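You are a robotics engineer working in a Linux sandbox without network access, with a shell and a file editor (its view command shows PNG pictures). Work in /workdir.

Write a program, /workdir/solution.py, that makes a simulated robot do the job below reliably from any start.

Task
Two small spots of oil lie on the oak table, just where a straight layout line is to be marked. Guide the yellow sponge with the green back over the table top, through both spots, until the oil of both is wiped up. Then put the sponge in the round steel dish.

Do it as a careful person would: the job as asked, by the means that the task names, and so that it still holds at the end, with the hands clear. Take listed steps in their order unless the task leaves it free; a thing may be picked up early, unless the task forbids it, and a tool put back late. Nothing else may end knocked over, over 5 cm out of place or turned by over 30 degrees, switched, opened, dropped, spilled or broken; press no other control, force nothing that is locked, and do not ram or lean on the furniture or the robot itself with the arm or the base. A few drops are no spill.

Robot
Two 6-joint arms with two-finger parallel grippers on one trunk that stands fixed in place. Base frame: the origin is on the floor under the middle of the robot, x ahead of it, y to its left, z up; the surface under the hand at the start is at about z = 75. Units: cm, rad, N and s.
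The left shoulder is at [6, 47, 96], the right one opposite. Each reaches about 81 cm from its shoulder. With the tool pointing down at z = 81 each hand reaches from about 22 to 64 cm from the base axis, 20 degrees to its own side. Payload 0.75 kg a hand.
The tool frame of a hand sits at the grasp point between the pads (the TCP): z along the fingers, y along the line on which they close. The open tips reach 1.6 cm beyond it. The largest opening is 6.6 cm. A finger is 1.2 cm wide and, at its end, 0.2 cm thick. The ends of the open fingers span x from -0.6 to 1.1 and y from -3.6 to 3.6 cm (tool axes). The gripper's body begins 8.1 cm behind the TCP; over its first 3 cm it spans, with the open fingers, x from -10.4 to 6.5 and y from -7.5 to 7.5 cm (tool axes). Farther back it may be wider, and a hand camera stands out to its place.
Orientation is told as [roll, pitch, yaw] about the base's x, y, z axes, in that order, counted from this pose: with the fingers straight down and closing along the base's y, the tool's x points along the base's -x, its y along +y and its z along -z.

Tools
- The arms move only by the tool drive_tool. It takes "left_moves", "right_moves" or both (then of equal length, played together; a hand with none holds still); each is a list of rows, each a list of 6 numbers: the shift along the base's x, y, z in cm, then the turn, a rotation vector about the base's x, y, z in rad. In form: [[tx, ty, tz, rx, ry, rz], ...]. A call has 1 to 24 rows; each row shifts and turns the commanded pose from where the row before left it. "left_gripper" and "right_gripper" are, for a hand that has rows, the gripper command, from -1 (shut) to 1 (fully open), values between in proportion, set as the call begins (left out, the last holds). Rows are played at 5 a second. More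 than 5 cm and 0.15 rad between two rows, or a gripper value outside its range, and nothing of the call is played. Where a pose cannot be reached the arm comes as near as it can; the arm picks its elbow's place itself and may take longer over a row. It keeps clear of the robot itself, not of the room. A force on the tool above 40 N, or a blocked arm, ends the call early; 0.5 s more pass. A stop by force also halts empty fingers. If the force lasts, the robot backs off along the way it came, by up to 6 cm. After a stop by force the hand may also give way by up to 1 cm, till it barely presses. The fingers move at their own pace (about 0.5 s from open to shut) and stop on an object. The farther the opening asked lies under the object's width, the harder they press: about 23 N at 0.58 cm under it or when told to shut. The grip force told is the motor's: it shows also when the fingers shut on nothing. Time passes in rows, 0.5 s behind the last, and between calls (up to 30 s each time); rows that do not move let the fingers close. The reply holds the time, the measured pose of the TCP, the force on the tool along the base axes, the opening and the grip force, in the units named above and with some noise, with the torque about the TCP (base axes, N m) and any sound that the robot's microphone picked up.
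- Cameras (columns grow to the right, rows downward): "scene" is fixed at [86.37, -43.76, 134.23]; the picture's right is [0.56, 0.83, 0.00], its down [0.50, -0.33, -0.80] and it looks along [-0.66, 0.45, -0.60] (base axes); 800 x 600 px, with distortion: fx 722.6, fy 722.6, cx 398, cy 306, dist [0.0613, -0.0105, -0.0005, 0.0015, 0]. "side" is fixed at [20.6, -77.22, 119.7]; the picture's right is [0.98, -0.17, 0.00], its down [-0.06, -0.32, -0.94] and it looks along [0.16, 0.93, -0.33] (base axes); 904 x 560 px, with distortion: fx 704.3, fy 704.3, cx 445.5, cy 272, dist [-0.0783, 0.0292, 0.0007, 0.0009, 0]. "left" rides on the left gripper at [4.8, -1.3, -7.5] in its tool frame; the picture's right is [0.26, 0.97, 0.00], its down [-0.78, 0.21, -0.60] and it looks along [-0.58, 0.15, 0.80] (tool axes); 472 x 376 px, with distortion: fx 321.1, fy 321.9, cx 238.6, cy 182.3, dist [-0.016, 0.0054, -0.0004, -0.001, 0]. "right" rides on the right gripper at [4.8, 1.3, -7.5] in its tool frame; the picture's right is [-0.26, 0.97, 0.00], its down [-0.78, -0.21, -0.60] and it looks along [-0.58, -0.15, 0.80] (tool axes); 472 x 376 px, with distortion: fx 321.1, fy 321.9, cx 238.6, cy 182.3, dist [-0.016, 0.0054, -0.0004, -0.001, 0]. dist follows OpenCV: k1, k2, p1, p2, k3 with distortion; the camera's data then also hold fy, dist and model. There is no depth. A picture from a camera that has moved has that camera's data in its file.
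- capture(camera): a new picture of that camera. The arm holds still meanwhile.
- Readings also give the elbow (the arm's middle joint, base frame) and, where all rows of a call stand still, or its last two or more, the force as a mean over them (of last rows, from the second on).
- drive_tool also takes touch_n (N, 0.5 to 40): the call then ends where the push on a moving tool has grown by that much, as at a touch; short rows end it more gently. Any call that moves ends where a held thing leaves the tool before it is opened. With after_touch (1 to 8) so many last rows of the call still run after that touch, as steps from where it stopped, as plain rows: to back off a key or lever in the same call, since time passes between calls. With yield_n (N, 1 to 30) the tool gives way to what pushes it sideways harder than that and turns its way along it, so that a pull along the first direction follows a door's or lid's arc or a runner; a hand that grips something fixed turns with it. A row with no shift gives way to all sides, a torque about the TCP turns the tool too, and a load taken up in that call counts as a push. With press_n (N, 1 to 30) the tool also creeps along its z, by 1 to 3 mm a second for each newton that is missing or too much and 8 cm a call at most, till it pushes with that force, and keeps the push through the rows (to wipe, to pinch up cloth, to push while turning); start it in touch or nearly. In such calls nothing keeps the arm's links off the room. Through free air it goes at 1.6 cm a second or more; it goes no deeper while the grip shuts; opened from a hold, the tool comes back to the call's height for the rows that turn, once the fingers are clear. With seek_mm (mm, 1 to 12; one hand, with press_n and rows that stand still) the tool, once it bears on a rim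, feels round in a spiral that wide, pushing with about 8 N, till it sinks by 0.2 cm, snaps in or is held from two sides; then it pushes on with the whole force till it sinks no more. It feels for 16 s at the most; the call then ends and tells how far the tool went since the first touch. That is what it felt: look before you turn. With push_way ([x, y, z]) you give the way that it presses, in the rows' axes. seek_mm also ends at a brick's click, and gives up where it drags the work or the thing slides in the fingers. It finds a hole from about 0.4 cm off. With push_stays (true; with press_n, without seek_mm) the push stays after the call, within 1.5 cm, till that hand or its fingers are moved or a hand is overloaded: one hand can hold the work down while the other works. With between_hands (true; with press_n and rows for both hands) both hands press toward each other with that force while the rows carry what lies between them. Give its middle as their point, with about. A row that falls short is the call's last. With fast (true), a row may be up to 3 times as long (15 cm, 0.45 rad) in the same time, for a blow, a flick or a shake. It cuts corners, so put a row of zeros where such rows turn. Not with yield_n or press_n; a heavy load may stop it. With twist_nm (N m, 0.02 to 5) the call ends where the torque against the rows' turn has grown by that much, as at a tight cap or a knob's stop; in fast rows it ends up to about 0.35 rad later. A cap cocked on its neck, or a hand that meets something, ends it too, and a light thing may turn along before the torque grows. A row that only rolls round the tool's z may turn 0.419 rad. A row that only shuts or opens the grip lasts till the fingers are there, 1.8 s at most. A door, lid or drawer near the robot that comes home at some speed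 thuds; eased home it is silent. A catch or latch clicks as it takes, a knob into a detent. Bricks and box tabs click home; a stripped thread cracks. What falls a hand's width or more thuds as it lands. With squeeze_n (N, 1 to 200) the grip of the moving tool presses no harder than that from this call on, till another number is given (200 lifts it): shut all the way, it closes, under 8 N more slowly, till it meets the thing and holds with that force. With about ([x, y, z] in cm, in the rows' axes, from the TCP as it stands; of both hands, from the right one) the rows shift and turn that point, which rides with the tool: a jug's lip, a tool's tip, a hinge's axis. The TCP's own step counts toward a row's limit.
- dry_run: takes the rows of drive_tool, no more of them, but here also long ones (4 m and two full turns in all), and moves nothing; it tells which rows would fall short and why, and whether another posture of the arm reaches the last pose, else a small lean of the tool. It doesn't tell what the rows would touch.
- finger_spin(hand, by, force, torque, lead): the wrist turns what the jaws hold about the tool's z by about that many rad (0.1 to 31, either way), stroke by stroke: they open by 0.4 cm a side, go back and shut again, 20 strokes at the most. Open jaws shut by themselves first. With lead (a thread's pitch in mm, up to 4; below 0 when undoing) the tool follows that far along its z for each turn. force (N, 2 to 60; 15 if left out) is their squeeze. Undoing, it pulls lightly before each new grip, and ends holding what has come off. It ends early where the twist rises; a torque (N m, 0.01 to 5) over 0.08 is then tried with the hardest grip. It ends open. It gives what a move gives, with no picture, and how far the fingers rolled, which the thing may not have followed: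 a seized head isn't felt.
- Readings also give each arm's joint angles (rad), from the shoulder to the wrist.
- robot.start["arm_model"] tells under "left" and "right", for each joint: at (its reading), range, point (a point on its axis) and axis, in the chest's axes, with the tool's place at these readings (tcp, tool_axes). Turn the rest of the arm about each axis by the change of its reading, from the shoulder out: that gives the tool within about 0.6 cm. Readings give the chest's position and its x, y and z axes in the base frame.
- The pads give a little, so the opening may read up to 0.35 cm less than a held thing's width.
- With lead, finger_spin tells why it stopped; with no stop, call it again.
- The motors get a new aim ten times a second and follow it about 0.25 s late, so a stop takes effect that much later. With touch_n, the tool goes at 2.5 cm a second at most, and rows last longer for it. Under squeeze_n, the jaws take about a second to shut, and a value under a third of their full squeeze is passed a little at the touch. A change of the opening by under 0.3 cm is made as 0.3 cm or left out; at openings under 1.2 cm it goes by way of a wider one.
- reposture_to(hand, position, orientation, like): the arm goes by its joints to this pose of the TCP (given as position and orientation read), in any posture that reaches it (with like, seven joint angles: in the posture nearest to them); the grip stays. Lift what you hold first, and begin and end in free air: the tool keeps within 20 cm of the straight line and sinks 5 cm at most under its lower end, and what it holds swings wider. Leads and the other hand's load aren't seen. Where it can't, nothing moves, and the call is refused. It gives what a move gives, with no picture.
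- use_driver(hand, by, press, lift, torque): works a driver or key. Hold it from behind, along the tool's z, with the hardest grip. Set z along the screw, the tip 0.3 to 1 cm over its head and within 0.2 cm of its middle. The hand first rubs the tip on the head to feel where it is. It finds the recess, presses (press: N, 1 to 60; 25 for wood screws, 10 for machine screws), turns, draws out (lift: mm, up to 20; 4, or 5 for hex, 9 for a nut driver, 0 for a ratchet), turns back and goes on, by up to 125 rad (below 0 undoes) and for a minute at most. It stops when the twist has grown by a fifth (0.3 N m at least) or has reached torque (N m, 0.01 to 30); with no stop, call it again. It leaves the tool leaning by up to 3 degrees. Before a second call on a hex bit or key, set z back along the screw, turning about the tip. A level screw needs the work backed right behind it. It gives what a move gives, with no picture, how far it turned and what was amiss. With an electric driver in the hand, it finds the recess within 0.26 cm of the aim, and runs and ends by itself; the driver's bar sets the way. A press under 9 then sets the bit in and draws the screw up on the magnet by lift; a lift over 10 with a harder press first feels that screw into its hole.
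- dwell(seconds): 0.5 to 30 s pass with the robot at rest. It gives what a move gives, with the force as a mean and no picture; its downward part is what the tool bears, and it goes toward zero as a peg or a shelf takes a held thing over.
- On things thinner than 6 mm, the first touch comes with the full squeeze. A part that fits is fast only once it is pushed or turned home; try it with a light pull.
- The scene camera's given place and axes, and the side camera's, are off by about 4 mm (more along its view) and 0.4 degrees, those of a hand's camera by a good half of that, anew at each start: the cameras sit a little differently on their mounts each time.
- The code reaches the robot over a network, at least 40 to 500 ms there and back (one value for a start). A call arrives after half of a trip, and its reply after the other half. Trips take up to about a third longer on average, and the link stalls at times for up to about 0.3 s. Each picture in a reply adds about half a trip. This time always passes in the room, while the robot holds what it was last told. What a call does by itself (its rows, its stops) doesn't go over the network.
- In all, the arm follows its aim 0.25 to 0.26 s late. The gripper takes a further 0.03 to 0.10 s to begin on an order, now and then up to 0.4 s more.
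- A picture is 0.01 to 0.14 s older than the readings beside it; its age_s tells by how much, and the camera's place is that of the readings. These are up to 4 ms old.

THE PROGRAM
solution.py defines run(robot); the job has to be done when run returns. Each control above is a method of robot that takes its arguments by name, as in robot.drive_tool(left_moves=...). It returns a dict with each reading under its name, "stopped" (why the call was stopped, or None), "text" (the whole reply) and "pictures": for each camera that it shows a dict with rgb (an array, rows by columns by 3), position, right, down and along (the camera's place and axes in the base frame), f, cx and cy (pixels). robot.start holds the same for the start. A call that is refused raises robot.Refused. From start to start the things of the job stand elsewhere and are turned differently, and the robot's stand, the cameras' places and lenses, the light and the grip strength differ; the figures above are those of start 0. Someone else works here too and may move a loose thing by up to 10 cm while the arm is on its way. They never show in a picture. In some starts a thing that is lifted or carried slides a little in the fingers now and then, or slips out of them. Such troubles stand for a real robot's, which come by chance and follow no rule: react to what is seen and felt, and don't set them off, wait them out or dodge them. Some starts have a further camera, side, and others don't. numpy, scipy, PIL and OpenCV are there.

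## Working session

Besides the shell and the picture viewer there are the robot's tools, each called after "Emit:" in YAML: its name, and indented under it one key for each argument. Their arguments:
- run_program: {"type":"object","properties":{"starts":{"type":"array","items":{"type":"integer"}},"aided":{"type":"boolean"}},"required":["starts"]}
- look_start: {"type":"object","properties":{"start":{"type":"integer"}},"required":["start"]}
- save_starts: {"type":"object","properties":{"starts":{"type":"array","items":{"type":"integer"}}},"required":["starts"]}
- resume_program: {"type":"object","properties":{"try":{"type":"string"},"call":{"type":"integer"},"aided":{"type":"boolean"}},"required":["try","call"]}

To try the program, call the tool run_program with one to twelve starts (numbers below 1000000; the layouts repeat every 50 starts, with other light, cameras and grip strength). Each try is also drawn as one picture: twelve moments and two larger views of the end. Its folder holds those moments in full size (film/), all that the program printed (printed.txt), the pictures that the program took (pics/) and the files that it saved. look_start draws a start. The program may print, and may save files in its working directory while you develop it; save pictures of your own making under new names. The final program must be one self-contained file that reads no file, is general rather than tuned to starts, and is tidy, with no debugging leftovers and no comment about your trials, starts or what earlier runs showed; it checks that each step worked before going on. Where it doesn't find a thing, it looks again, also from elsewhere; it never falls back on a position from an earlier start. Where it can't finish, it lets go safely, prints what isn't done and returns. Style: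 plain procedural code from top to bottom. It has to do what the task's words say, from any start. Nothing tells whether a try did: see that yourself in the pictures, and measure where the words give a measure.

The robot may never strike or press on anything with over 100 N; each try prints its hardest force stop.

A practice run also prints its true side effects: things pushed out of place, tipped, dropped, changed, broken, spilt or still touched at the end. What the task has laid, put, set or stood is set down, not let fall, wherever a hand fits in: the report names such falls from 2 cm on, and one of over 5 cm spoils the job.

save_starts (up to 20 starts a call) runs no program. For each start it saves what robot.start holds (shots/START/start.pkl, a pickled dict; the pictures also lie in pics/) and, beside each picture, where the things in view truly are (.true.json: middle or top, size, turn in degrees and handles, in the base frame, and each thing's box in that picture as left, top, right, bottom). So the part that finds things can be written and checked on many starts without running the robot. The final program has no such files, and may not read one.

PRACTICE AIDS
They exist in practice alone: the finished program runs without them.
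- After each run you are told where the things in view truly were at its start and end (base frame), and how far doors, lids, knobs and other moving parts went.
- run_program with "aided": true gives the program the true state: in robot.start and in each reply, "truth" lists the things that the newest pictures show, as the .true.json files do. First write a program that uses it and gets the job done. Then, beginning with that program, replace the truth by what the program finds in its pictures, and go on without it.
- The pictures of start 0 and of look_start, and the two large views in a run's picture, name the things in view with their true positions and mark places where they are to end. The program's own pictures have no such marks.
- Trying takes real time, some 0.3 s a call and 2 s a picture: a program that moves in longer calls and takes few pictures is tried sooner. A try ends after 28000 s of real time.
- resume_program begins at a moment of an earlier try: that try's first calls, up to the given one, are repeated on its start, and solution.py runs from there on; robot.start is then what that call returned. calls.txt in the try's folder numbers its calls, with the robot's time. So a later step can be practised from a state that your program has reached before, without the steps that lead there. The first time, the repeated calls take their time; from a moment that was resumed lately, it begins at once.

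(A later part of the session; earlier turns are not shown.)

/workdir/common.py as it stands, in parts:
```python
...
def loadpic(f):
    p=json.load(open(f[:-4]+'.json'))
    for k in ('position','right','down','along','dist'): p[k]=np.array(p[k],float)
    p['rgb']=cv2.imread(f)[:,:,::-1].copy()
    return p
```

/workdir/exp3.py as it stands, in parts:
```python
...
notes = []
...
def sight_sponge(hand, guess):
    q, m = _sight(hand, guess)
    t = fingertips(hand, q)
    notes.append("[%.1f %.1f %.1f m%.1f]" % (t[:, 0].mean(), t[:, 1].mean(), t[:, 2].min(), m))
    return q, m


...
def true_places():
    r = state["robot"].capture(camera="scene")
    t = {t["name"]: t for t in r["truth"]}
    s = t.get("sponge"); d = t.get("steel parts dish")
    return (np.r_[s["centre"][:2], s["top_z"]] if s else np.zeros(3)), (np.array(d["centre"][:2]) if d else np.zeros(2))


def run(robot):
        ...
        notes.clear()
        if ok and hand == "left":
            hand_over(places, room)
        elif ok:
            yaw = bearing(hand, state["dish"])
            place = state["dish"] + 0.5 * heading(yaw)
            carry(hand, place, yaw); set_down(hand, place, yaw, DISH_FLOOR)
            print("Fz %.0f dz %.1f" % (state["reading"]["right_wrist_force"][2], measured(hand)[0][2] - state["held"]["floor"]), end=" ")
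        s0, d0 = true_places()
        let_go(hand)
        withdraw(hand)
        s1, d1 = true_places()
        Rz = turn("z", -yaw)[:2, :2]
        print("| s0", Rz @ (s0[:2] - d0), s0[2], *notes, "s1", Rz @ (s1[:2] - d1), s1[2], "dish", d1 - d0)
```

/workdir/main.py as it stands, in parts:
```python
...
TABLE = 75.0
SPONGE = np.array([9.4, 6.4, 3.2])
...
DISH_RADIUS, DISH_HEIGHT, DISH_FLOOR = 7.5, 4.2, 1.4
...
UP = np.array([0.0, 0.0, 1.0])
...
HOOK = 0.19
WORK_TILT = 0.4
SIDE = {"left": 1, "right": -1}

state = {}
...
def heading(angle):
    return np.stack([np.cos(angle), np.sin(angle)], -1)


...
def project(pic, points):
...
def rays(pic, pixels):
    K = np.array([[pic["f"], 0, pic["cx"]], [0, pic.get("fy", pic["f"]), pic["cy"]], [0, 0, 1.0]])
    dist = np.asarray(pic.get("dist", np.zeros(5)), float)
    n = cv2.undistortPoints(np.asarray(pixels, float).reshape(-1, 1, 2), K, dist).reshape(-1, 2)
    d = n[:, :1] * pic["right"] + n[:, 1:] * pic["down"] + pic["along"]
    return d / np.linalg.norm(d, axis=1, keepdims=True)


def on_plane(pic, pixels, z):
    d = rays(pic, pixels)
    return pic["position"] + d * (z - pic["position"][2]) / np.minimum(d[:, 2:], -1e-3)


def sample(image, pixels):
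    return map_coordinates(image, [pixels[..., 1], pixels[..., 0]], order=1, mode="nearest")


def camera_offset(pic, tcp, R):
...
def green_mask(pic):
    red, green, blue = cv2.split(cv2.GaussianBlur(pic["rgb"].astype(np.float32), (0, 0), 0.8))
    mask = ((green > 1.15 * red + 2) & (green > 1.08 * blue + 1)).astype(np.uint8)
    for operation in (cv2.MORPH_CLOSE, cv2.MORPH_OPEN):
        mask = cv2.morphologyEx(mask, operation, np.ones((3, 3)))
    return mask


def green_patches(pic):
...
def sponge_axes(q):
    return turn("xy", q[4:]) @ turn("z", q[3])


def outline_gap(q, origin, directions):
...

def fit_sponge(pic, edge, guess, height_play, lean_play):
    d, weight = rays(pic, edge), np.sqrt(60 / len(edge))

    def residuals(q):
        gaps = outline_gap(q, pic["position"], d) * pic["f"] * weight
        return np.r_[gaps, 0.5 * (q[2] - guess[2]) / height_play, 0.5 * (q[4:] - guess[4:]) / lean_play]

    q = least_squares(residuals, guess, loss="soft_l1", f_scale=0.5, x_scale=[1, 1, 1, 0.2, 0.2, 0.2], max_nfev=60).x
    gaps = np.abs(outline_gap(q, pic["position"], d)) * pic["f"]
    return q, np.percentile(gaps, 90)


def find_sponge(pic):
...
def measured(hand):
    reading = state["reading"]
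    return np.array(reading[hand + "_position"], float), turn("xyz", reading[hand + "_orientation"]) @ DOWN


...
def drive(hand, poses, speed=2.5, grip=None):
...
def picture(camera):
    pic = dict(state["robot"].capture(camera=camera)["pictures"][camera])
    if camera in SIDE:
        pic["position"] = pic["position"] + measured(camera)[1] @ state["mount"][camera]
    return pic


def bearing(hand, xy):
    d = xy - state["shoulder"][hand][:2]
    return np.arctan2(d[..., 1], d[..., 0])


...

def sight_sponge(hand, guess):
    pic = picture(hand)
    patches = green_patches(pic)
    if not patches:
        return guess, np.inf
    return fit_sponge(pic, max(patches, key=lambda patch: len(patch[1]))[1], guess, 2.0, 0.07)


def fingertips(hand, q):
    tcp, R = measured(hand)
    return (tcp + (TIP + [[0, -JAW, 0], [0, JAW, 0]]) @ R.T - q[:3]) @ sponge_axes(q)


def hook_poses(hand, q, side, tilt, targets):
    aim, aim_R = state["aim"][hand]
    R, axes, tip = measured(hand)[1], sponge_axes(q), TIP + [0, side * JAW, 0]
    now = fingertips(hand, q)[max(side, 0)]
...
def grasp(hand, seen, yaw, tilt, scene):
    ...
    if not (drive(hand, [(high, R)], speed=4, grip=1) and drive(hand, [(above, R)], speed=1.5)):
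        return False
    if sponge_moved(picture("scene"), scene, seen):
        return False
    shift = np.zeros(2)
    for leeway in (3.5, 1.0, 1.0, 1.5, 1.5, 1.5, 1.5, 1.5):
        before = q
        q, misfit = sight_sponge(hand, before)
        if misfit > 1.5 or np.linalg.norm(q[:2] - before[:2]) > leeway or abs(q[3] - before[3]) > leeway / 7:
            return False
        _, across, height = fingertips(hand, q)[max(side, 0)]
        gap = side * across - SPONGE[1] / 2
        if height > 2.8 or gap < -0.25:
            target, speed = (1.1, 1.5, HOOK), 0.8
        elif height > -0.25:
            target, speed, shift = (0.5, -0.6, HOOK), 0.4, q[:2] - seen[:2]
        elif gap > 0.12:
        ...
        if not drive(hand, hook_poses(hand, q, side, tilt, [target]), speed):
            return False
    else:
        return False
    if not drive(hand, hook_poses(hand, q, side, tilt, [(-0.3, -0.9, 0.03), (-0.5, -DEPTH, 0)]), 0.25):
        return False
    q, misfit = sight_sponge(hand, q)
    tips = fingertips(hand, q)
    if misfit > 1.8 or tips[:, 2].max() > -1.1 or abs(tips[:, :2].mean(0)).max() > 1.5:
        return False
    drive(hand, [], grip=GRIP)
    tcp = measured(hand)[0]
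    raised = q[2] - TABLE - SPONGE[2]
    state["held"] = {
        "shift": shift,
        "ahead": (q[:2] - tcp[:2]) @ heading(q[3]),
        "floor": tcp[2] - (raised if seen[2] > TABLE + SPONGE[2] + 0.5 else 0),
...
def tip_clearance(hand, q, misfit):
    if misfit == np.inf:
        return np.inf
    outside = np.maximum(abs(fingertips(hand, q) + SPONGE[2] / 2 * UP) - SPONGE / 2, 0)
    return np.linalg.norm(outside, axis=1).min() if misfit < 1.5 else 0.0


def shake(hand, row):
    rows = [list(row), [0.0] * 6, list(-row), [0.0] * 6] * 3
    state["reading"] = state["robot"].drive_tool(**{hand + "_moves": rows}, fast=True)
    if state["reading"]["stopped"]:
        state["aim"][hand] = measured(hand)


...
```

View /workdir/view/m.png

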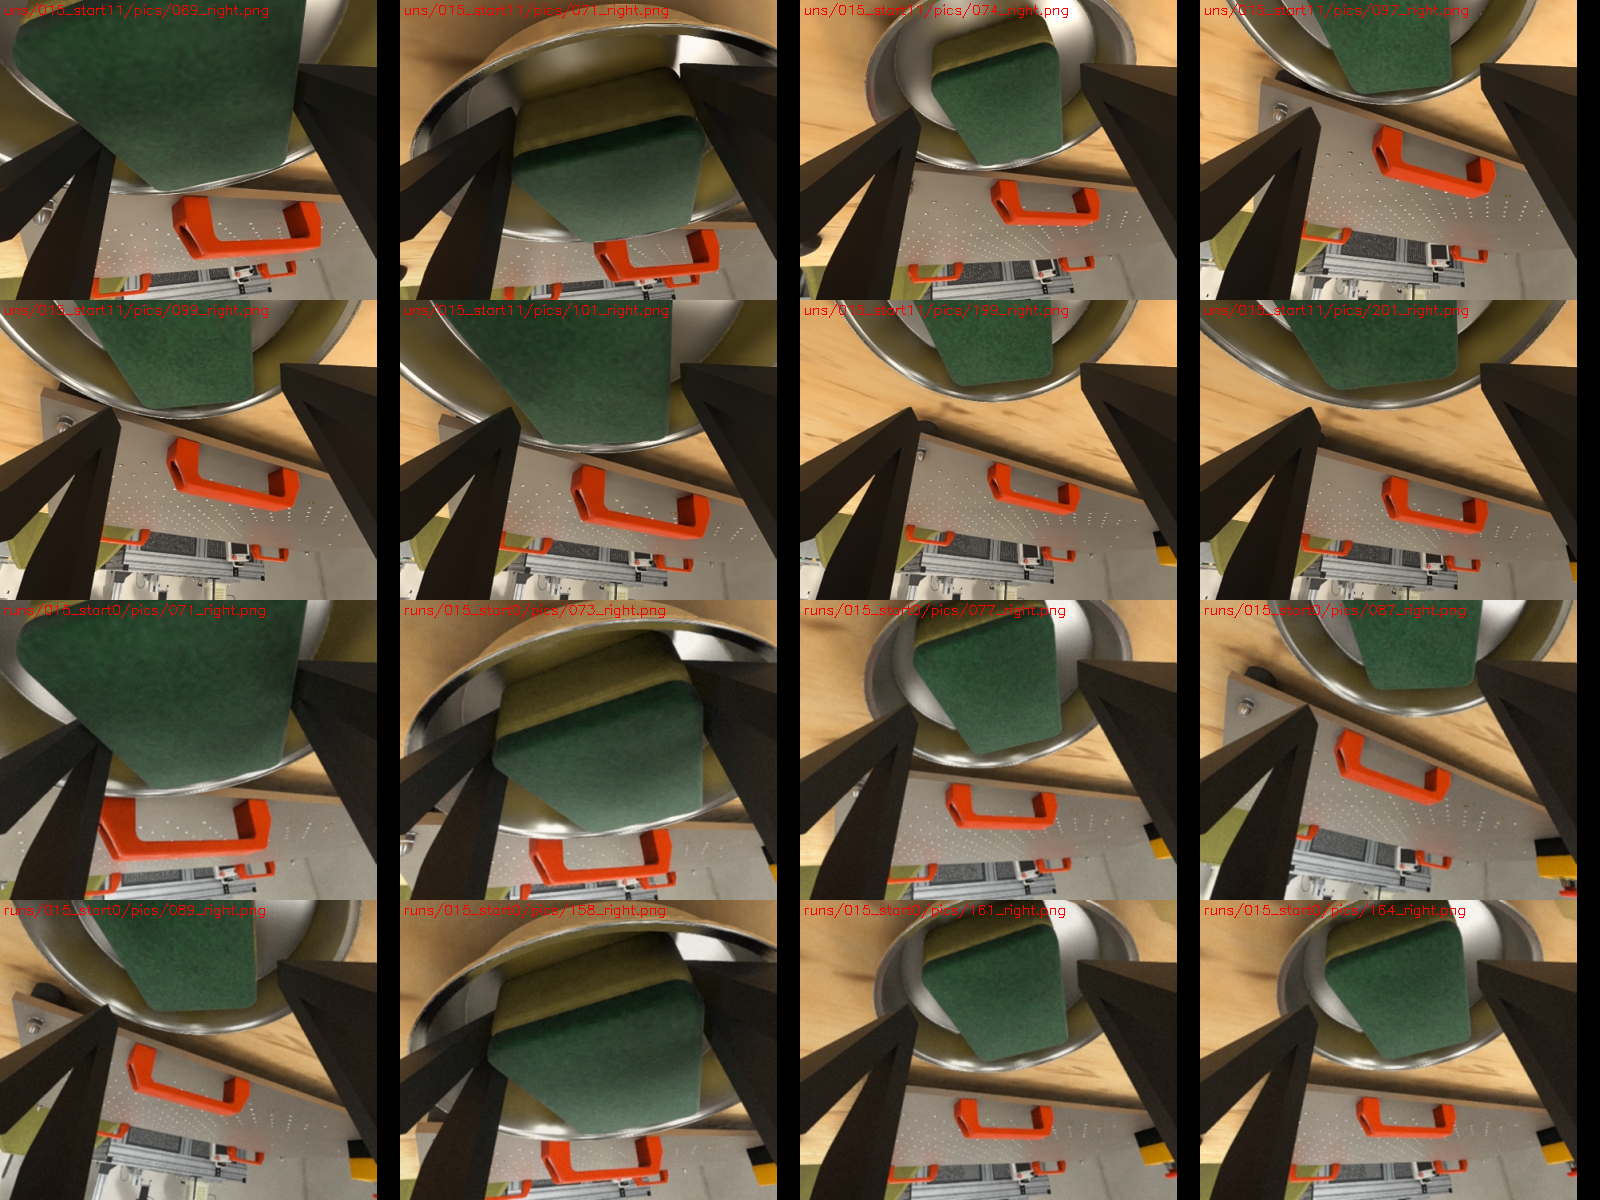

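```bash
cd /workdir && cat > t_edge.py <<'EOF'
import sys, glob, json
import numpy as np, cv2
import main as M
from common import loadpic
np.set_printoptions(precision=2, suppress=True, linewidth=200)

def tool_pose(pic, hand):
    s = 1 if hand == "left" else -1
    T = np.array([[0.26*s, 0.97, 0.0], [-0.78, 0.21*s, -0.60], [-0.58, 0.15*s, 0.80]])
    B = np.array([pic["right"], pic["down"], pic["along"]])
    u, _, vt = np.linalg.svd(B.T @ T); R = u @ vt
    return pic["position"] - R @ [4.8, -1.3*s, -7.5], R

def finger_mask(pic, tcp, R):
    mask = np.zeros(pic["rgb"].shape[:2], np.uint8)
    for s in (1, -1):
        pts = np.array([[0.8, 3.3, 1.6], [0.8, 3.5, 1.6], [-0.19, 3.3, 1.6], [-0.19, 3.5, 1.6], [2.1, 3.4, -4], [2.1, 5.5, -4], [-1.6, 3.4, -4], [-1.6, 5.5, -4]]) * [1, s, 1]
        cv2.fillConvexPoly(mask, cv2.convexHull(M.project(pic, tcp + pts @ R.T).astype(np.int32)), 1)
    return cv2.dilate(mask, np.ones((13, 13)))

def new_patches(pic, hidden):
    mask = M.green_mask(pic)
    rgb = cv2.GaussianBlur(pic["rgb"].astype(np.float32), (0, 0), 0.8)
    red = rgb[..., 0] - rgb[..., 1]
    out = []
    for contour in cv2.findContours(mask, cv2.RETR_EXTERNAL, cv2.CHAIN_APPROX_NONE)[0]:
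        if cv2.contourArea(contour) < 200: continue
        outline = contour[:, 0].astype(float)
        along = np.roll(outline, -4, 0) - np.roll(outline, 4, 0)
        normal = along[:, ::-1] * [-1, 1] / (np.linalg.norm(along, axis=1, keepdims=True) + 1e-9)
        profile = M.sample(red, outline[:, None] + np.arange(-3, 4.1, 0.5)[:, None] * normal[:, None])
        inside, outside = profile[:, :1], profile[:, -1:]
        share = np.clip((profile - inside) / np.maximum(outside - inside, 1), 0, 1)
        edge = outline + normal * (4.25 - 0.5 * share.sum(1, keepdims=True))
        free = (outside > inside + 10)[:, 0] & (hidden[contour[:, 0, 1], contour[:, 0, 0]] == 0)
        free &= np.all((outline > 4) & (outline < np.array(mask.shape[::-1]) - 5), axis=1)
        if free.sum() > 30: out.append((outline, edge[free]))
    return out

if __name__ == "__main__":
    run, hand = sys.argv[1:3]
    p0 = loadpic(f"{run}/pics/000_{hand}.png")
    mount = M.camera_offset(p0, *tool_pose(p0, hand))[0]
    tiles = []
    for n in sys.argv[3:]:
        pic = loadpic(f"{run}/pics/{n}_{hand}.png")
        tcp, R = tool_pose(pic, hand); pic["position"] = pic["position"] + R @ mount
        hid = finger_mask(pic, tcp, R)
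        img = pic["rgb"][:, :, ::-1].copy(); img[hid > 0] = img[hid > 0] // 2 + np.array([60, 0, 0], np.uint8)
        line = n
        for f, col in ((lambda p: M.green_patches(p), None), (lambda p: new_patches(p, hid), (0, 0, 255))):
            ps = f(pic)
            if not ps: line += " none"; continue
            outline, edge = max(ps, key=lambda p: len(p[1]))
            top = 79.6 if hand == "right" and int(n) > 62 else 78.2
            c = M.on_plane(pic, outline, top).mean(0)
            guess = np.r_[c, np.arctan2(-R[0, 1], R[1, 1]), 0, 0]
            q, m = M.fit_sponge(pic, edge, guess, 2.0, 0.07)
            tips = (tcp + (M.TIP + [[0, -3.3, 0], [0, 3.3, 0]]) @ R.T - q[:3]) @ M.sponge_axes(q)
            line += "  | %s %s m%.2f n%d tips %s" % (q[:3], np.degrees(q[3:]).round(1), m, len(edge), tips.mean(0))
            if col:
                for u, v in edge: img[int(round(v)), int(round(u))] = col
        print(line); tiles.append(img)
    while len(tiles) % 4: tiles.append(0 * tiles[0])
    cv2.imwrite("view/m.png", np.vstack([np.hstack(tiles[i:i + 4]) for i in range(0, len(tiles), 4)]))
EOF
python3 t_edge.py runs/015_start11 right 047 049 054 058 069 071 074 097 099 101 199 201
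```

```text
047  | [32.83  6.19 78.15] [67.2 -0.9 -0.6] m0.17 n324 tips [-0.38  0.75  4.66]  | [32.85  6.21 78.11] [67.2 -1.1 -0.5] m0.23 n324 tips [-0.42  0.76  4.69]
049  | [32.83  6.24 78.14] [67.2 -0.8 -0.5] m0.28 n400 tips [0.35 0.73 2.15]  | [32.85  6.27 78.12] [67.1 -1.  -0.5] m0.30 n400 tips [0.31 0.73 2.17]
054  | [32.83  6.27 78.14] [67.2 -0.8 -0.5] m0.39 n489 tips [0.48 0.48 0.01]  | [32.84  6.28 78.12] [67.2 -0.8 -0.5] m0.43 n472 tips [0.46 0.49 0.03]
058  | [33.46  5.81 78.12] [67.4 -0.2 -0.4] m0.86 n431 tips [ 0.26 -0.06 -1.97]  | [33.55  5.99 78.09] [67.4 -0.8 -0. ] m2.32 n469 tips [ 0.09 -0.06 -1.93]
069  | [ 46.93 -14.31  79.61] [41.2 -0.5 -0.4] m0.57 n293 tips [ 0.43  0.05 -1.87]  | [ 46.95 -14.31  79.6 ] [41.4 -0.2 -0.2] m1.38 n460 tips [ 0.42  0.05 -1.86]
071  | [ 46.15 -14.88  79.79] [41.6  1.8 -1.6] m0.37 n220 tips [-4.02 -0.02 -2.95]  | [ 46.18 -14.95  79.91] [40.4  2.1 -3.1] m0.53 n308 tips [-4.08  0.02 -2.98]
074  | [ 46.05 -15.03  79.65] [40.4 -0.4 -0.6] m1.37 n328 tips [-5.32  0.07  2.47]  | [ 46.09 -14.99  79.59] [40.4 -0.3 -0.3] m0.68 n476 tips [-5.39  0.08  2.51]
097  | [ 46.09 -15.08  79.68] [40.4  0.4 -0.3] m0.24 n89 tips [-0.24  0.99  4.81]  | [ 46.12 -15.06  79.59] [40.4 -0.8 -0.4] m0.30 n320 tips [-0.33  0.91  4.91]
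099  | [ 46.19 -14.97  79.61] [40.3 -0.7 -1. ] m0.38 n105 tips [0.63 0.88 2.63]  | [ 46.15 -15.01  79.59] [40.3 -1.  -0.4] m0.29 n373 tips [0.64 0.89 2.66]
101  | [ 46.25 -14.95  79.6 ] [40.1 -1.1 -0.1] m1.03 n247 tips [0.48 0.38 0.16]  | [ 46.23 -14.98  79.58] [40.1 -1.  -0.1] m0.74 n480 tips [0.51 0.39 0.18]
199  | [ 41.16 -18.95  79.68] [42.  -0.4  0. ] m0.18 n102 tips [-2.7   0.83  5.15]  | [ 39.19 -20.73  79.62] [41.9 -0.9 -0.4] m0.24 n300 tips [-0.05  0.78  5.23]
201  | [ 41.4  -18.76  79.6 ] [41.9 -1.5  0.7] m0.23 n70 tips [0.   0.7  2.23]  | [ 39.17 -20.77  79.62] [41.9 -0.8 -0.4] m0.25 n340 tips [3.05 0.7  2.22]
```

View /workdir/view/m.png

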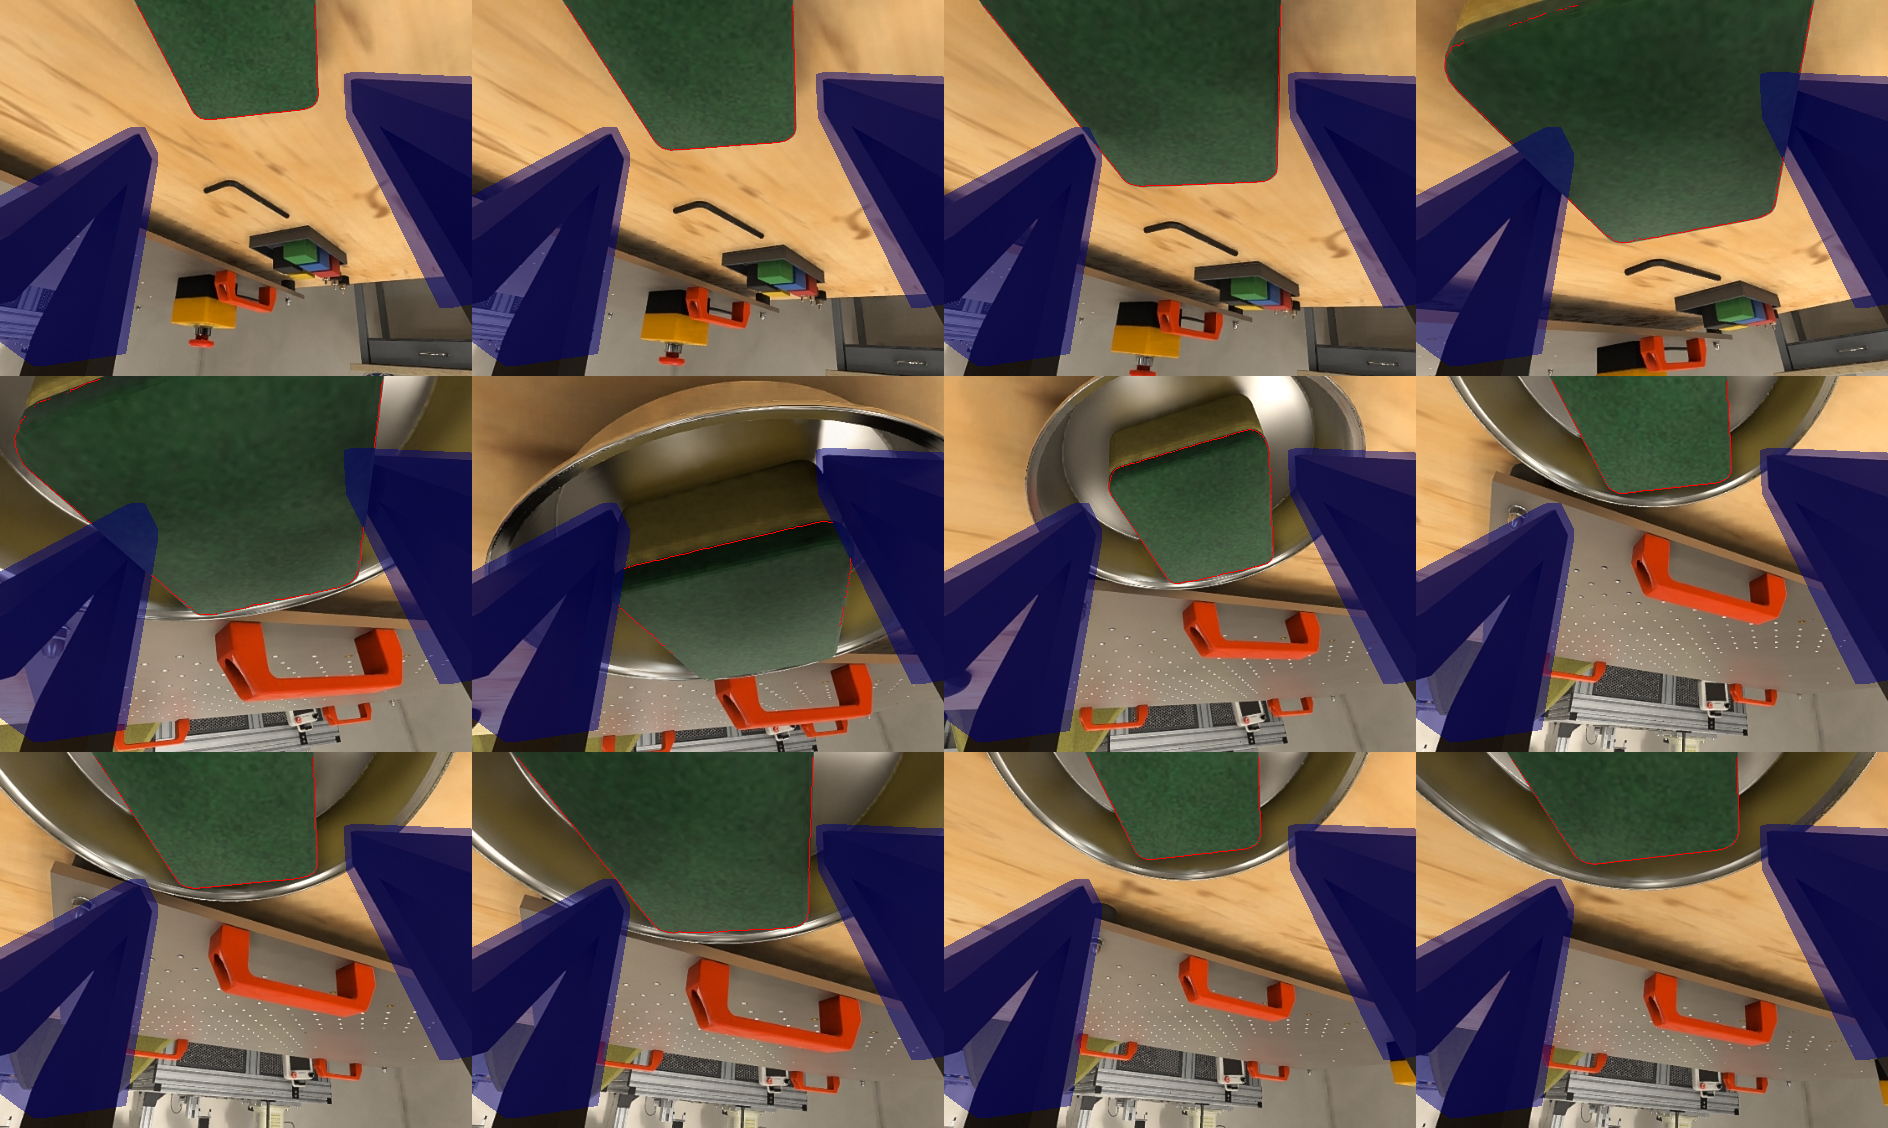

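```bash
cd /workdir && cat > t_conv.py <<'EOF'
import sys, glob
import numpy as np, cv2
import main as M
from common import loadpic
from t_edge import tool_pose, finger_mask, new_patches
rng = np.random.default_rng(0)
for run, hand, names in (("runs/015_start11", "right", "047 054 058 069 071 074 097 101 106 116 118 121 140 148 150"), ("runs/015_start0", "right", "071 073 077 087 158 161")):
    p0 = loadpic(f"{run}/pics/000_{hand}.png")
    mount = M.camera_offset(p0, *tool_pose(p0, hand))[0]
    for n in names.split():
        pic = loadpic(f"{run}/pics/{n}_{hand}.png")
        tcp, R = tool_pose(pic, hand); pic["position"] = pic["position"] + R @ mount
        outline, edge = max(new_patches(pic, finger_mask(pic, tcp, R)), key=lambda p: len(p[1]))
        top = 79.6 if int(n) > 62 else 78.2
        q0, m0 = M.fit_sponge(pic, edge, np.r_[M.on_plane(pic, outline, top).mean(0), np.arctan2(-R[0, 1], R[1, 1]), 0, 0], 2.0, 0.07)
        res = []
        for k in range(12):
            g = np.r_[q0[:3] + rng.normal(0, [1.5, 1.5, 0.7]), q0[3] + rng.normal(0, 0.1), 0, 0]
            q, m = M.fit_sponge(pic, edge, g, 2.0, 0.07)
            res.append(np.linalg.norm(q[:3] - q0[:3]))
        d = M.rays(pic, edge); gap = M.outline_gap(q0, pic["position"], d); t = (q0[2] - pic["position"][2]) / d[:, 2]
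        print(n, q0[:3], "m %.2f cm90 %.3f cm80 %.3f" % (m0, np.percentile(abs(gap * t), 90), np.percentile(abs(gap * t), 80)), "bad", np.sum(np.array(res) > 0.3))
EOF
python3 t_conv.py
```

```text
047 [32.85  6.21 78.11] m 0.23 cm90 0.012 cm80 0.009 bad 1
054 [32.84  6.28 78.12] m 0.43 cm90 0.019 cm80 0.012 bad 0
058 [33.55  5.99 78.09] m 2.32 cm90 0.068 cm80 0.035 bad 0
069 [ 46.95 -14.31  79.6 ] m 1.38 cm90 0.045 cm80 0.029 bad 0
071 [ 46.18 -14.95  79.91] m 0.53 cm90 0.013 cm80 0.010 bad 4
074 [ 46.09 -14.99  79.59] m 0.68 cm90 0.035 cm80 0.021 bad 1
097 [ 46.12 -15.06  79.59] m 0.30 cm90 0.016 cm80 0.009 bad 0
101 [ 46.23 -14.98  79.58] m 0.74 cm90 0.030 cm80 0.018 bad 0
106 [ 46.66 -15.22  79.62] m 1.31 cm90 0.039 cm80 0.028 bad 0
116 [ 46.1  -15.2   79.61] m 1.20 cm90 0.042 cm80 0.028 bad 0
118 [ 45.49 -15.63  79.53] m 0.52 cm90 0.014 cm80 0.011 bad 4
121 [ 45.51 -15.63  79.56] m 0.67 cm90 0.037 cm80 0.018 bad 0
140 [ 45.49 -15.29  79.25] m 28.32 cm90 0.762 cm80 0.553 bad 4
148 [ 45.56 -15.68  79.59] m 1.23 cm90 0.044 cm80 0.028 bad 0
150 [ 44.86 -16.23  79.53] m 0.49 cm90 0.013 cm80 0.009 bad 1
071 [51.73 -9.01 79.89] m 1.09 cm90 0.038 cm80 0.028 bad 1
073 [ 49.85 -10.28  80.17] m 0.81 cm90 0.037 cm80 0.022 bad 3
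077 [ 47.65 -12.25  79.97] m 0.51 cm90 0.025 cm80 0.017 bad 1
087 [ 47.4  -11.92  79.84] m 0.31 cm90 0.016 cm80 0.012 bad 0
158 [ 46.4  -12.93  80.24] m 1.01 cm90 0.054 cm80 0.030 bad 2
161 [ 44.87 -14.15  79.96] m 0.54 cm90 0.027 cm80 0.018 bad 2
```

```bash
cd /workdir && cat > edit.py <<'EOF'
class Src:
    def __init__(self, path='main.py'):
        self.path, self.s = path, open(path).read()
    def swap(self, old, new):
        assert self.s.count(old) == 1, (self.s.count(old), old)
        self.s = self.s.replace(old, new)
    def define(self, name, new):
        i = self.s.index("def %s(" % name)
        j = self.s.find("\n\n\ndef ", i)
        self.s = self.s[:i] + new.strip("\n") + (self.s[j:] if j > 0 else "\n")
    def drop(self, name):
        i = self.s.index("def %s(" % name)
        j = self.s.find("\n\n\ndef ", i)
        self.s = self.s[:i] + self.s[j + 3:]
    def save(self):
        open(self.path, 'w').write(self.s)
EOF
python3 - <<'EOF'
from edit import Src
m = Src()
m.define("green_patches", '''
def finger_mask(pic, tcp, R):
    mask = np.zeros(pic["rgb"].shape[:2], np.uint8)
    finger = np.array([[0.8, 3.3, 1.6], [0.8, 3.5, 1.6], [-0.19, 3.3, 1.6], [-0.19, 3.5, 1.6],
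                       [2.1, 3.4, -4], [2.1, 5.5, -4], [-1.6, 3.4, -4], [-1.6, 5.5, -4]])
    for corners in (finger, finger * [1, -1, 1]):
        cv2.fillConvexPoly(mask, cv2.convexHull(project(pic, tcp + corners @ R.T).astype(np.int32)), 1)
    return cv2.dilate(mask, np.ones((13, 13)))


def green_patches(pic):
    mask = green_mask(pic)
    red, green, _ = cv2.split(cv2.GaussianBlur(pic["rgb"].astype(np.float32), (0, 0), 0.8))
    patches = []
    for contour in cv2.findContours(mask, cv2.RETR_EXTERNAL, cv2.CHAIN_APPROX_NONE)[0]:
        if cv2.contourArea(contour) < 200:
            continue
        outline = contour[:, 0].astype(float)
        along = np.roll(outline, -4, 0) - np.roll(outline, 4, 0)
        normal = along[:, ::-1] * [-1, 1] / (np.linalg.norm(along, axis=1, keepdims=True) + 1e-9)
        across = outline[:, None] + np.arange(-3, 4.1, 0.5)[:, None] * normal[:, None]
        profile = sample(red - green if "fingers" in pic else red, across)
        inside, outside = profile[:, 0], profile[:, -1]
        share = np.clip((profile - inside[:, None]) / np.maximum(outside - inside, 1)[:, None], 0, 1)
        edge = outline + normal * (4.25 - 0.5 * share.sum(1, keepdims=True))
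        if "fingers" in pic:
            free = (outside > inside + 10) & (sample(pic["fingers"], outline) == 0)
        else:
            free = outside > np.maximum(inside + 35, 1.8 * inside)
        free &= np.all((outline > 4) & (outline < np.array(mask.shape[::-1]) - 5), axis=1)
        if free.sum() > 30:
            patches.append((outline, edge[free]))
    return patches
''')
m.define("fit_sponge", '''
def fit_sponge(pic, edge, guess, height_play, lean_play):
    d, weight = rays(pic, edge), np.sqrt(60 / len(edge))

    def residuals(q):
        gaps = outline_gap(q, pic["position"], d) * pic["f"] * weight
        return np.r_[gaps, 0.5 * (q[2] - guess[2]) / height_play, 0.5 * (q[4:] - guess[4:]) / lean_play]

    q = least_squares(residuals, guess, loss="soft_l1", f_scale=0.5, x_scale=[1, 1, 1, 0.2, 0.2, 0.2], max_nfev=60).x
    distances = (q[2] - pic["position"][2]) / np.minimum(d[:, 2], -1e-3)
    return q, np.percentile(abs(outline_gap(q, pic["position"], d) * distances), 90)
''')
m.define("sight_sponge", '''
def sight_sponge(hand, guess):
    pic = picture(hand)
    patches = green_patches(pic)
    if not patches:
        return guess, np.inf
    outline, edge = max(patches, key=lambda patch: len(patch[1]))
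    middle = on_plane(pic, outline, guess[2])[:, :2].mean(0)
    fits = []
    for xy in (guess[:2], middle, middle - 2 * heading(guess[3]), middle + 2 * heading(guess[3])):
        q, misfit = fit_sponge(pic, edge, np.r_[xy, guess[2:4], 0, 0], 2.0, 0.07)
        fits.append((q, misfit + max(abs(q[4:]).max() - 0.5, 0) + max(abs(q[2] - guess[2]) - 4, 0)))
        if fits[-1][1] < GOOD_FIT / 2:
            break
    return min(fits, key=lambda fit: fit[1])
''')
m.swap('''        pic["position"] = pic["position"] + measured(camera)[1] @ state["mount"][camera]
''', '''        pic["position"] = pic["position"] + measured(camera)[1] @ state["mount"][camera]
        pic["fingers"] = finger_mask(pic, *measured(camera))
''')
m.swap("WORK_TILT = 0.4\n", "WORK_TILT = 0.4\nGOOD_FIT = 0.11\n")
m.swap("if misfit > 1.5 or np", "if misfit > GOOD_FIT or np")
m.swap("if misfit > 1.8 or tips[:, 2].max() > -1.1 or abs(tips[:, :2].mean(0)).max() > 1.5:", "if misfit > 1.5 * GOOD_FIT or tips[:, 2].max() > -1.1 or np.any(abs(tips[:, :2].mean(0)) > [1.5, 0.45]):")
m.swap("if misfit < 1.5 else 0.0", "if misfit < GOOD_FIT else 0.0")
m.save()
EOF
cat > t_conv.py <<'EOF'
import sys, glob, time
import numpy as np, cv2
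import main as M
from common import loadpic
from t_edge import tool_pose
rng = np.random.default_rng(0)
for run, hand, names in (("runs/015_start11", "right", "047 058 071 074 118 140 150"), ("runs/015_start0", "right", "071 073 077 087 158 161"), ("runs/013_start13", "left", "025 027 040 094 097 102 134 150"), ("runs/014_start13", "left", "028 035 041 046 050 055")):
    p0 = loadpic(f"{run}/pics/000_{hand}.png")
    mount = M.camera_offset(p0, *tool_pose(p0, hand))[0]
    for n in names.split():
        pic = loadpic(f"{run}/pics/{n}_{hand}.png")
        tcp, R = tool_pose(pic, hand); pic["position"] = pic["position"] + R @ mount
        pic["fingers"] = M.finger_mask(pic, tcp, R)
        M.picture = lambda h: pic; M.measured = lambda h: (tcp, R)
        top = 79.6 if int(n) > 62 and hand == "right" else 78.2
        t = time.time()
        q0, m0 = M.sight_sponge(hand, np.r_[tcp[:2], top, np.arctan2(-R[0, 1], R[1, 1]), 0, 0])
        t = time.time() - t
        res = []
        for k in range(12):
            g = np.r_[q0[:3] + rng.normal(0, [1.5, 1.5, 0.7]), q0[3] + rng.normal(0, 0.1), 0, 0]
            q, m = M.sight_sponge(hand, g)
            res.append((np.linalg.norm(q[:3] - q0[:3]) > 0.3, m < M.GOOD_FIT))
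        res = np.array(res)
        print(n, q0[:3], np.degrees(q0[3:]).round(0), "m %.3f" % m0, "bad", res[:, 0].sum(), "accepted bad", res.all(1).sum(), "tips", *M.fingertips(hand, q0).round(1), "clear %.1f" % M.tip_clearance(hand, q0, m0), "%.2fs" % t)
EOF
python3 t_conv.py
```

```text
047 [32.85  6.21 78.11] [67. -1. -1.] m 0.012 bad 0 accepted bad 0 tips [-0.4 -2.5  5.2] [-0.4  4.   4.1] clear 4.2 0.03s
058 [33.55  5.99 78.09] [67. -1. -0.] m 0.068 bad 0 accepted bad 0 tips [ 0.1 -3.4 -1.9] [ 0.1  3.2 -2. ] clear 0.0 0.11s
071 [ 46.18 -14.95  79.91] [40.  2. -3.] m 0.013 bad 0 accepted bad 0 tips [-4.1 -3.3 -3. ] [-4.   3.3 -3. ] clear 0.1 0.10s
074 [ 46.09 -14.99  79.59] [40. -0. -0.] m 0.035 bad 0 accepted bad 0 tips [-5.4 -3.2  2.5] [-5.3  3.4  2.5] clear 2.6 0.07s
118 [ 45.49 -15.63  79.53] [38. -1.  0.] m 0.014 bad 0 accepted bad 0 tips [-4.  -3.3 -2.7] [-4.2  3.3 -2.4] clear 0.1 0.11s
140 [ 45.49 -15.29  79.25] [37.  2. -2.] m 0.762 bad 0 accepted bad 0 tips [ 0.  -3.  -1.3] [-0.1  3.6 -1.5] clear 0.0 0.11s
150 [ 46.31 -15.9   77.61] [134.   3.  -1.] m 0.040 bad 0 accepted bad 0 tips [-2.3  5.5 -0.3] [ 4.2  5.  -0.6] clear 1.8 0.05s
071 [51.73 -9.01 79.89] [38.  2.  0.] m 0.038 bad 0 accepted bad 0 tips [ 0.2 -3.3 -1.9] [ 0.2  3.3 -1.8] clear 0.1 0.02s
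073 [ 49.85 -10.28  80.17] [44.  4. -3.] m 0.037 bad 0 accepted bad 0 tips [-3.4 -3.3 -3. ] [-2.7  3.3 -2.9] clear 0.1 0.04s
077 [ 47.65 -12.25  79.97] [40.  2.  0.] m 0.025 bad 0 accepted bad 0 tips [-4.  -3.2  2.6] [-3.8  3.4  2.6] clear 2.6 0.06s
087 [ 47.4  -11.92  79.84] [41.  2. -0.] m 0.016 bad 0 accepted bad 0 tips [-0.1 -3.7  5.7] [-0.5  2.8  4.3] clear 4.3 0.02s
158 [ 46.4  -12.93  80.24] [44.  5. -4.] m 0.054 bad 0 accepted bad 0 tips [-3.2 -3.3 -3. ] [-2.6  3.3 -3. ] clear 0.1 0.04s
161 [ 44.87 -14.15  79.96] [43.  2. -0.] m 0.027 bad 0 accepted bad 0 tips [-4.7 -3.2  2.3] [-4.3  3.4  2.2] clear 2.2 0.08s
025 [35.19 12.15 78.39] [63. -1. -0.] m 0.017 bad 0 accepted bad 0 tips [-0.5 -3.3 -2.3] [-0.4  3.3 -2.4] clear 0.1 0.02s
027 [33.42 12.8  78.41] [69. -1. -0.] m 0.009 bad 0 accepted bad 0 tips [-0.9 -5.2  2.8] [-0.2  1.4  3. ] clear 3.0 0.02s
040 [34.3  12.52 78.8 ] [-111.    4.   13.] m 0.142 bad 0 accepted bad 0 tips [-0.1 -3.1 -3.1] [-0.1  3.3 -1.5] clear 0.0 0.11s
094 [34.73 11.18 80.52] [-124.   20.   13.] m 0.030 bad 0 accepted bad 0 tips [-0.1 -3.3 -0.3] [-1.3  2.9  1.6] clear 0.1 0.03s
097 [35.08 11.02 81.25] [-124.   16.    7.] m 0.035 bad 0 accepted bad 0 tips [-0.1 -3.2 -0.3] [-1.1  3.2  1. ] clear 0.0 0.03s
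102 [34.97 12.27 78.39] [-127.   -1.    0.] m 0.009 bad 0 accepted bad 0 tips [ 1.1 -2.1  4.8] [-0.1  4.4  4.7] clear 4.8 0.02s
134 [33.68 12.61 78.73] [-119.    5.   11.] m 0.131 bad 0 accepted bad 0 tips [-0.3 -3.  -3. ] [-0.2  3.5 -1.6] clear 0.0 0.10s
150 [31.17 28.91 78.74] [-80.  -7.  21.] m 0.248 bad 0 accepted bad 0 tips [-0.5 -3.  -3.8] [-0.5  3.1 -1.3] clear 0.0 0.14s
028 [34.34 12.01 78.33] [63. -2.  0.] m 0.029 bad 0 accepted bad 0 tips [-5.9 -3.   2.7] [-5.9  3.6  2.8] clear 2.9 0.06s
035 [34.35 11.88 78.39] [63. -2. -0.] m 0.011 bad 0 accepted bad 0 tips [-1.3 -1.9  4.9] [-6.9  1.6  5. ] clear 4.9 0.04s
041 [34.71 13.   79.94] [164. -22. -34.] m 0.802 bad 0 accepted bad 0 tips [-1.3 -2.8 -0.5] [-1.4  3.7  0.8] clear 0.0 0.21s
046 [34.57 15.06 78.87] [-169.  -25.  -45.] m 1.003 bad 8 accepted bad 2 tips [ 0.5 -3.6 -1. ] [-1.2  2.7 -2. ] clear 0.0 0.19s
050 [36.26 12.96 77.14] [-141.   -9.  -29.] m 0.740 bad 0 accepted bad 0 tips [ 0.3 -4.9  0.3] [-1.7  1.4  0.6] clear 0.0 0.13s
055 [37.24 15.42 79.32] [-131.    3.  -19.] m 0.323 bad 3 accepted bad 3 tips [-2.8 -6.  -3.7] [-3.7  0.2 -1.8] clear 0.0 0.14s
```

```bash
cd /workdir && python3 - <<'EOF'
from edit import Src
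m = Src()
m.swap('''        fits.append((q, misfit + max(abs(q[4:]).max() - 0.5, 0) + max(abs(q[2] - guess[2]) - 4, 0)))
''', '''        fits.append((q, misfit + np.maximum(abs(q - guess)[2:] - [4, 0.8, 0.5, 0.5], 0).sum()))
''')
m.define("let_go", '''
def slide(hand, way, distance, height):
    start, R = measured(hand)[0], state["aim"][hand][1]
    sag = max(0.0, -way[:2] @ heading(bearing(hand, start[:2])))
    for _ in range(8):
        position = measured(hand)[0]
        rest = distance - (position - start) @ way
        if rest < 0.3:
            break
        step = min(rest, 1.4) * way + np.clip(height - position[2] + sag, -0.6, 1.3) * UP
        sag = 0.0
        if not drive(hand, [(state["aim"][hand][0] + step, R)], speed=0.7):
            break
        notes.append("%.1f/%.1f" % ((measured(hand)[0] - start) @ way, measured(hand)[0][2] - height))


def let_go(hand):
    drive(hand, [], grip=1)
    tcp, R = measured(hand)
    if tcp[2] > TABLE + 7.5:
        return
    in_dish = np.linalg.norm(tcp[:2] - state["dish"]) < DISH_RADIUS
    q = np.r_[tcp + 0.3 * UP, np.arctan2(-R[0, 1], R[1, 1]), 0, 0]
    back, R = np.r_[-heading(q[3]), 0], state["aim"][hand][1]
    straight = in_dish and state.get("straight")
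    for _ in range(1 if in_dish else 2):
        q, misfit = sight_sponge(hand, q)
        along, _, height = fingertips(hand, q).mean(0)
        distance = along + SPONGE[0] / 2 + (-0.3 if in_dish else 1.8)
        if distance < 0.9 or tip_clearance(hand, q, misfit) > 1.0 or straight:
            break
        slide(hand, back, min(distance, 7.5), measured(hand)[0][2] + np.clip(-1.5 - height, -0.3, 0.6))
    if straight:
        drive(hand, [(tcp + 5.5 * UP, R)], speed=0.9)
    else:
        drive(hand, [(np.r_[state["aim"][hand][0][:2], tcp[2] + 5.5] + 1.5 * back, R)], speed=0.9)
    for row in (np.r_[0, 0, 0, 0.4 * UP], np.r_[3 * np.cross(back, UP), 0, 0, 0], np.r_[0, 0, 0, 0.3 * back]) * 2:
        q, misfit = sight_sponge(hand, q)
        if tip_clearance(hand, q, misfit) > 1.0:
            break
        shake(hand, row)
''')
m.save()
e = Src("exp3.py")
e.swap('m%.1f]" % (', 'm%.2f]" % (')
e.swap('''        s0, d0 = true_places()
''', '''        s0, d0 = true_places()
        state["straight"] = k % 2 == 0
        yaw = bearing("right", state["dish"])
''')
e.swap('''    return (np.r_[s["centre"][:2], s["top_z"]] if s else np.zeros(3)), (np.array(d["centre"][:2]) if d else np.zeros(2))''',
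'''    d = d or t.get("parts dish")
    return (np.r_[s["centre"][:2], s["top_z"]] if s else np.zeros(3)), (np.array(d.get("centre", d.get("top"))[:2]) if d else np.zeros(2))''')
e.save()
EOF
(cat main.py exp3.py; echo 'CYCLES=9') > solution.py; python3 -c "import solution"
```

```text
(no output)
```

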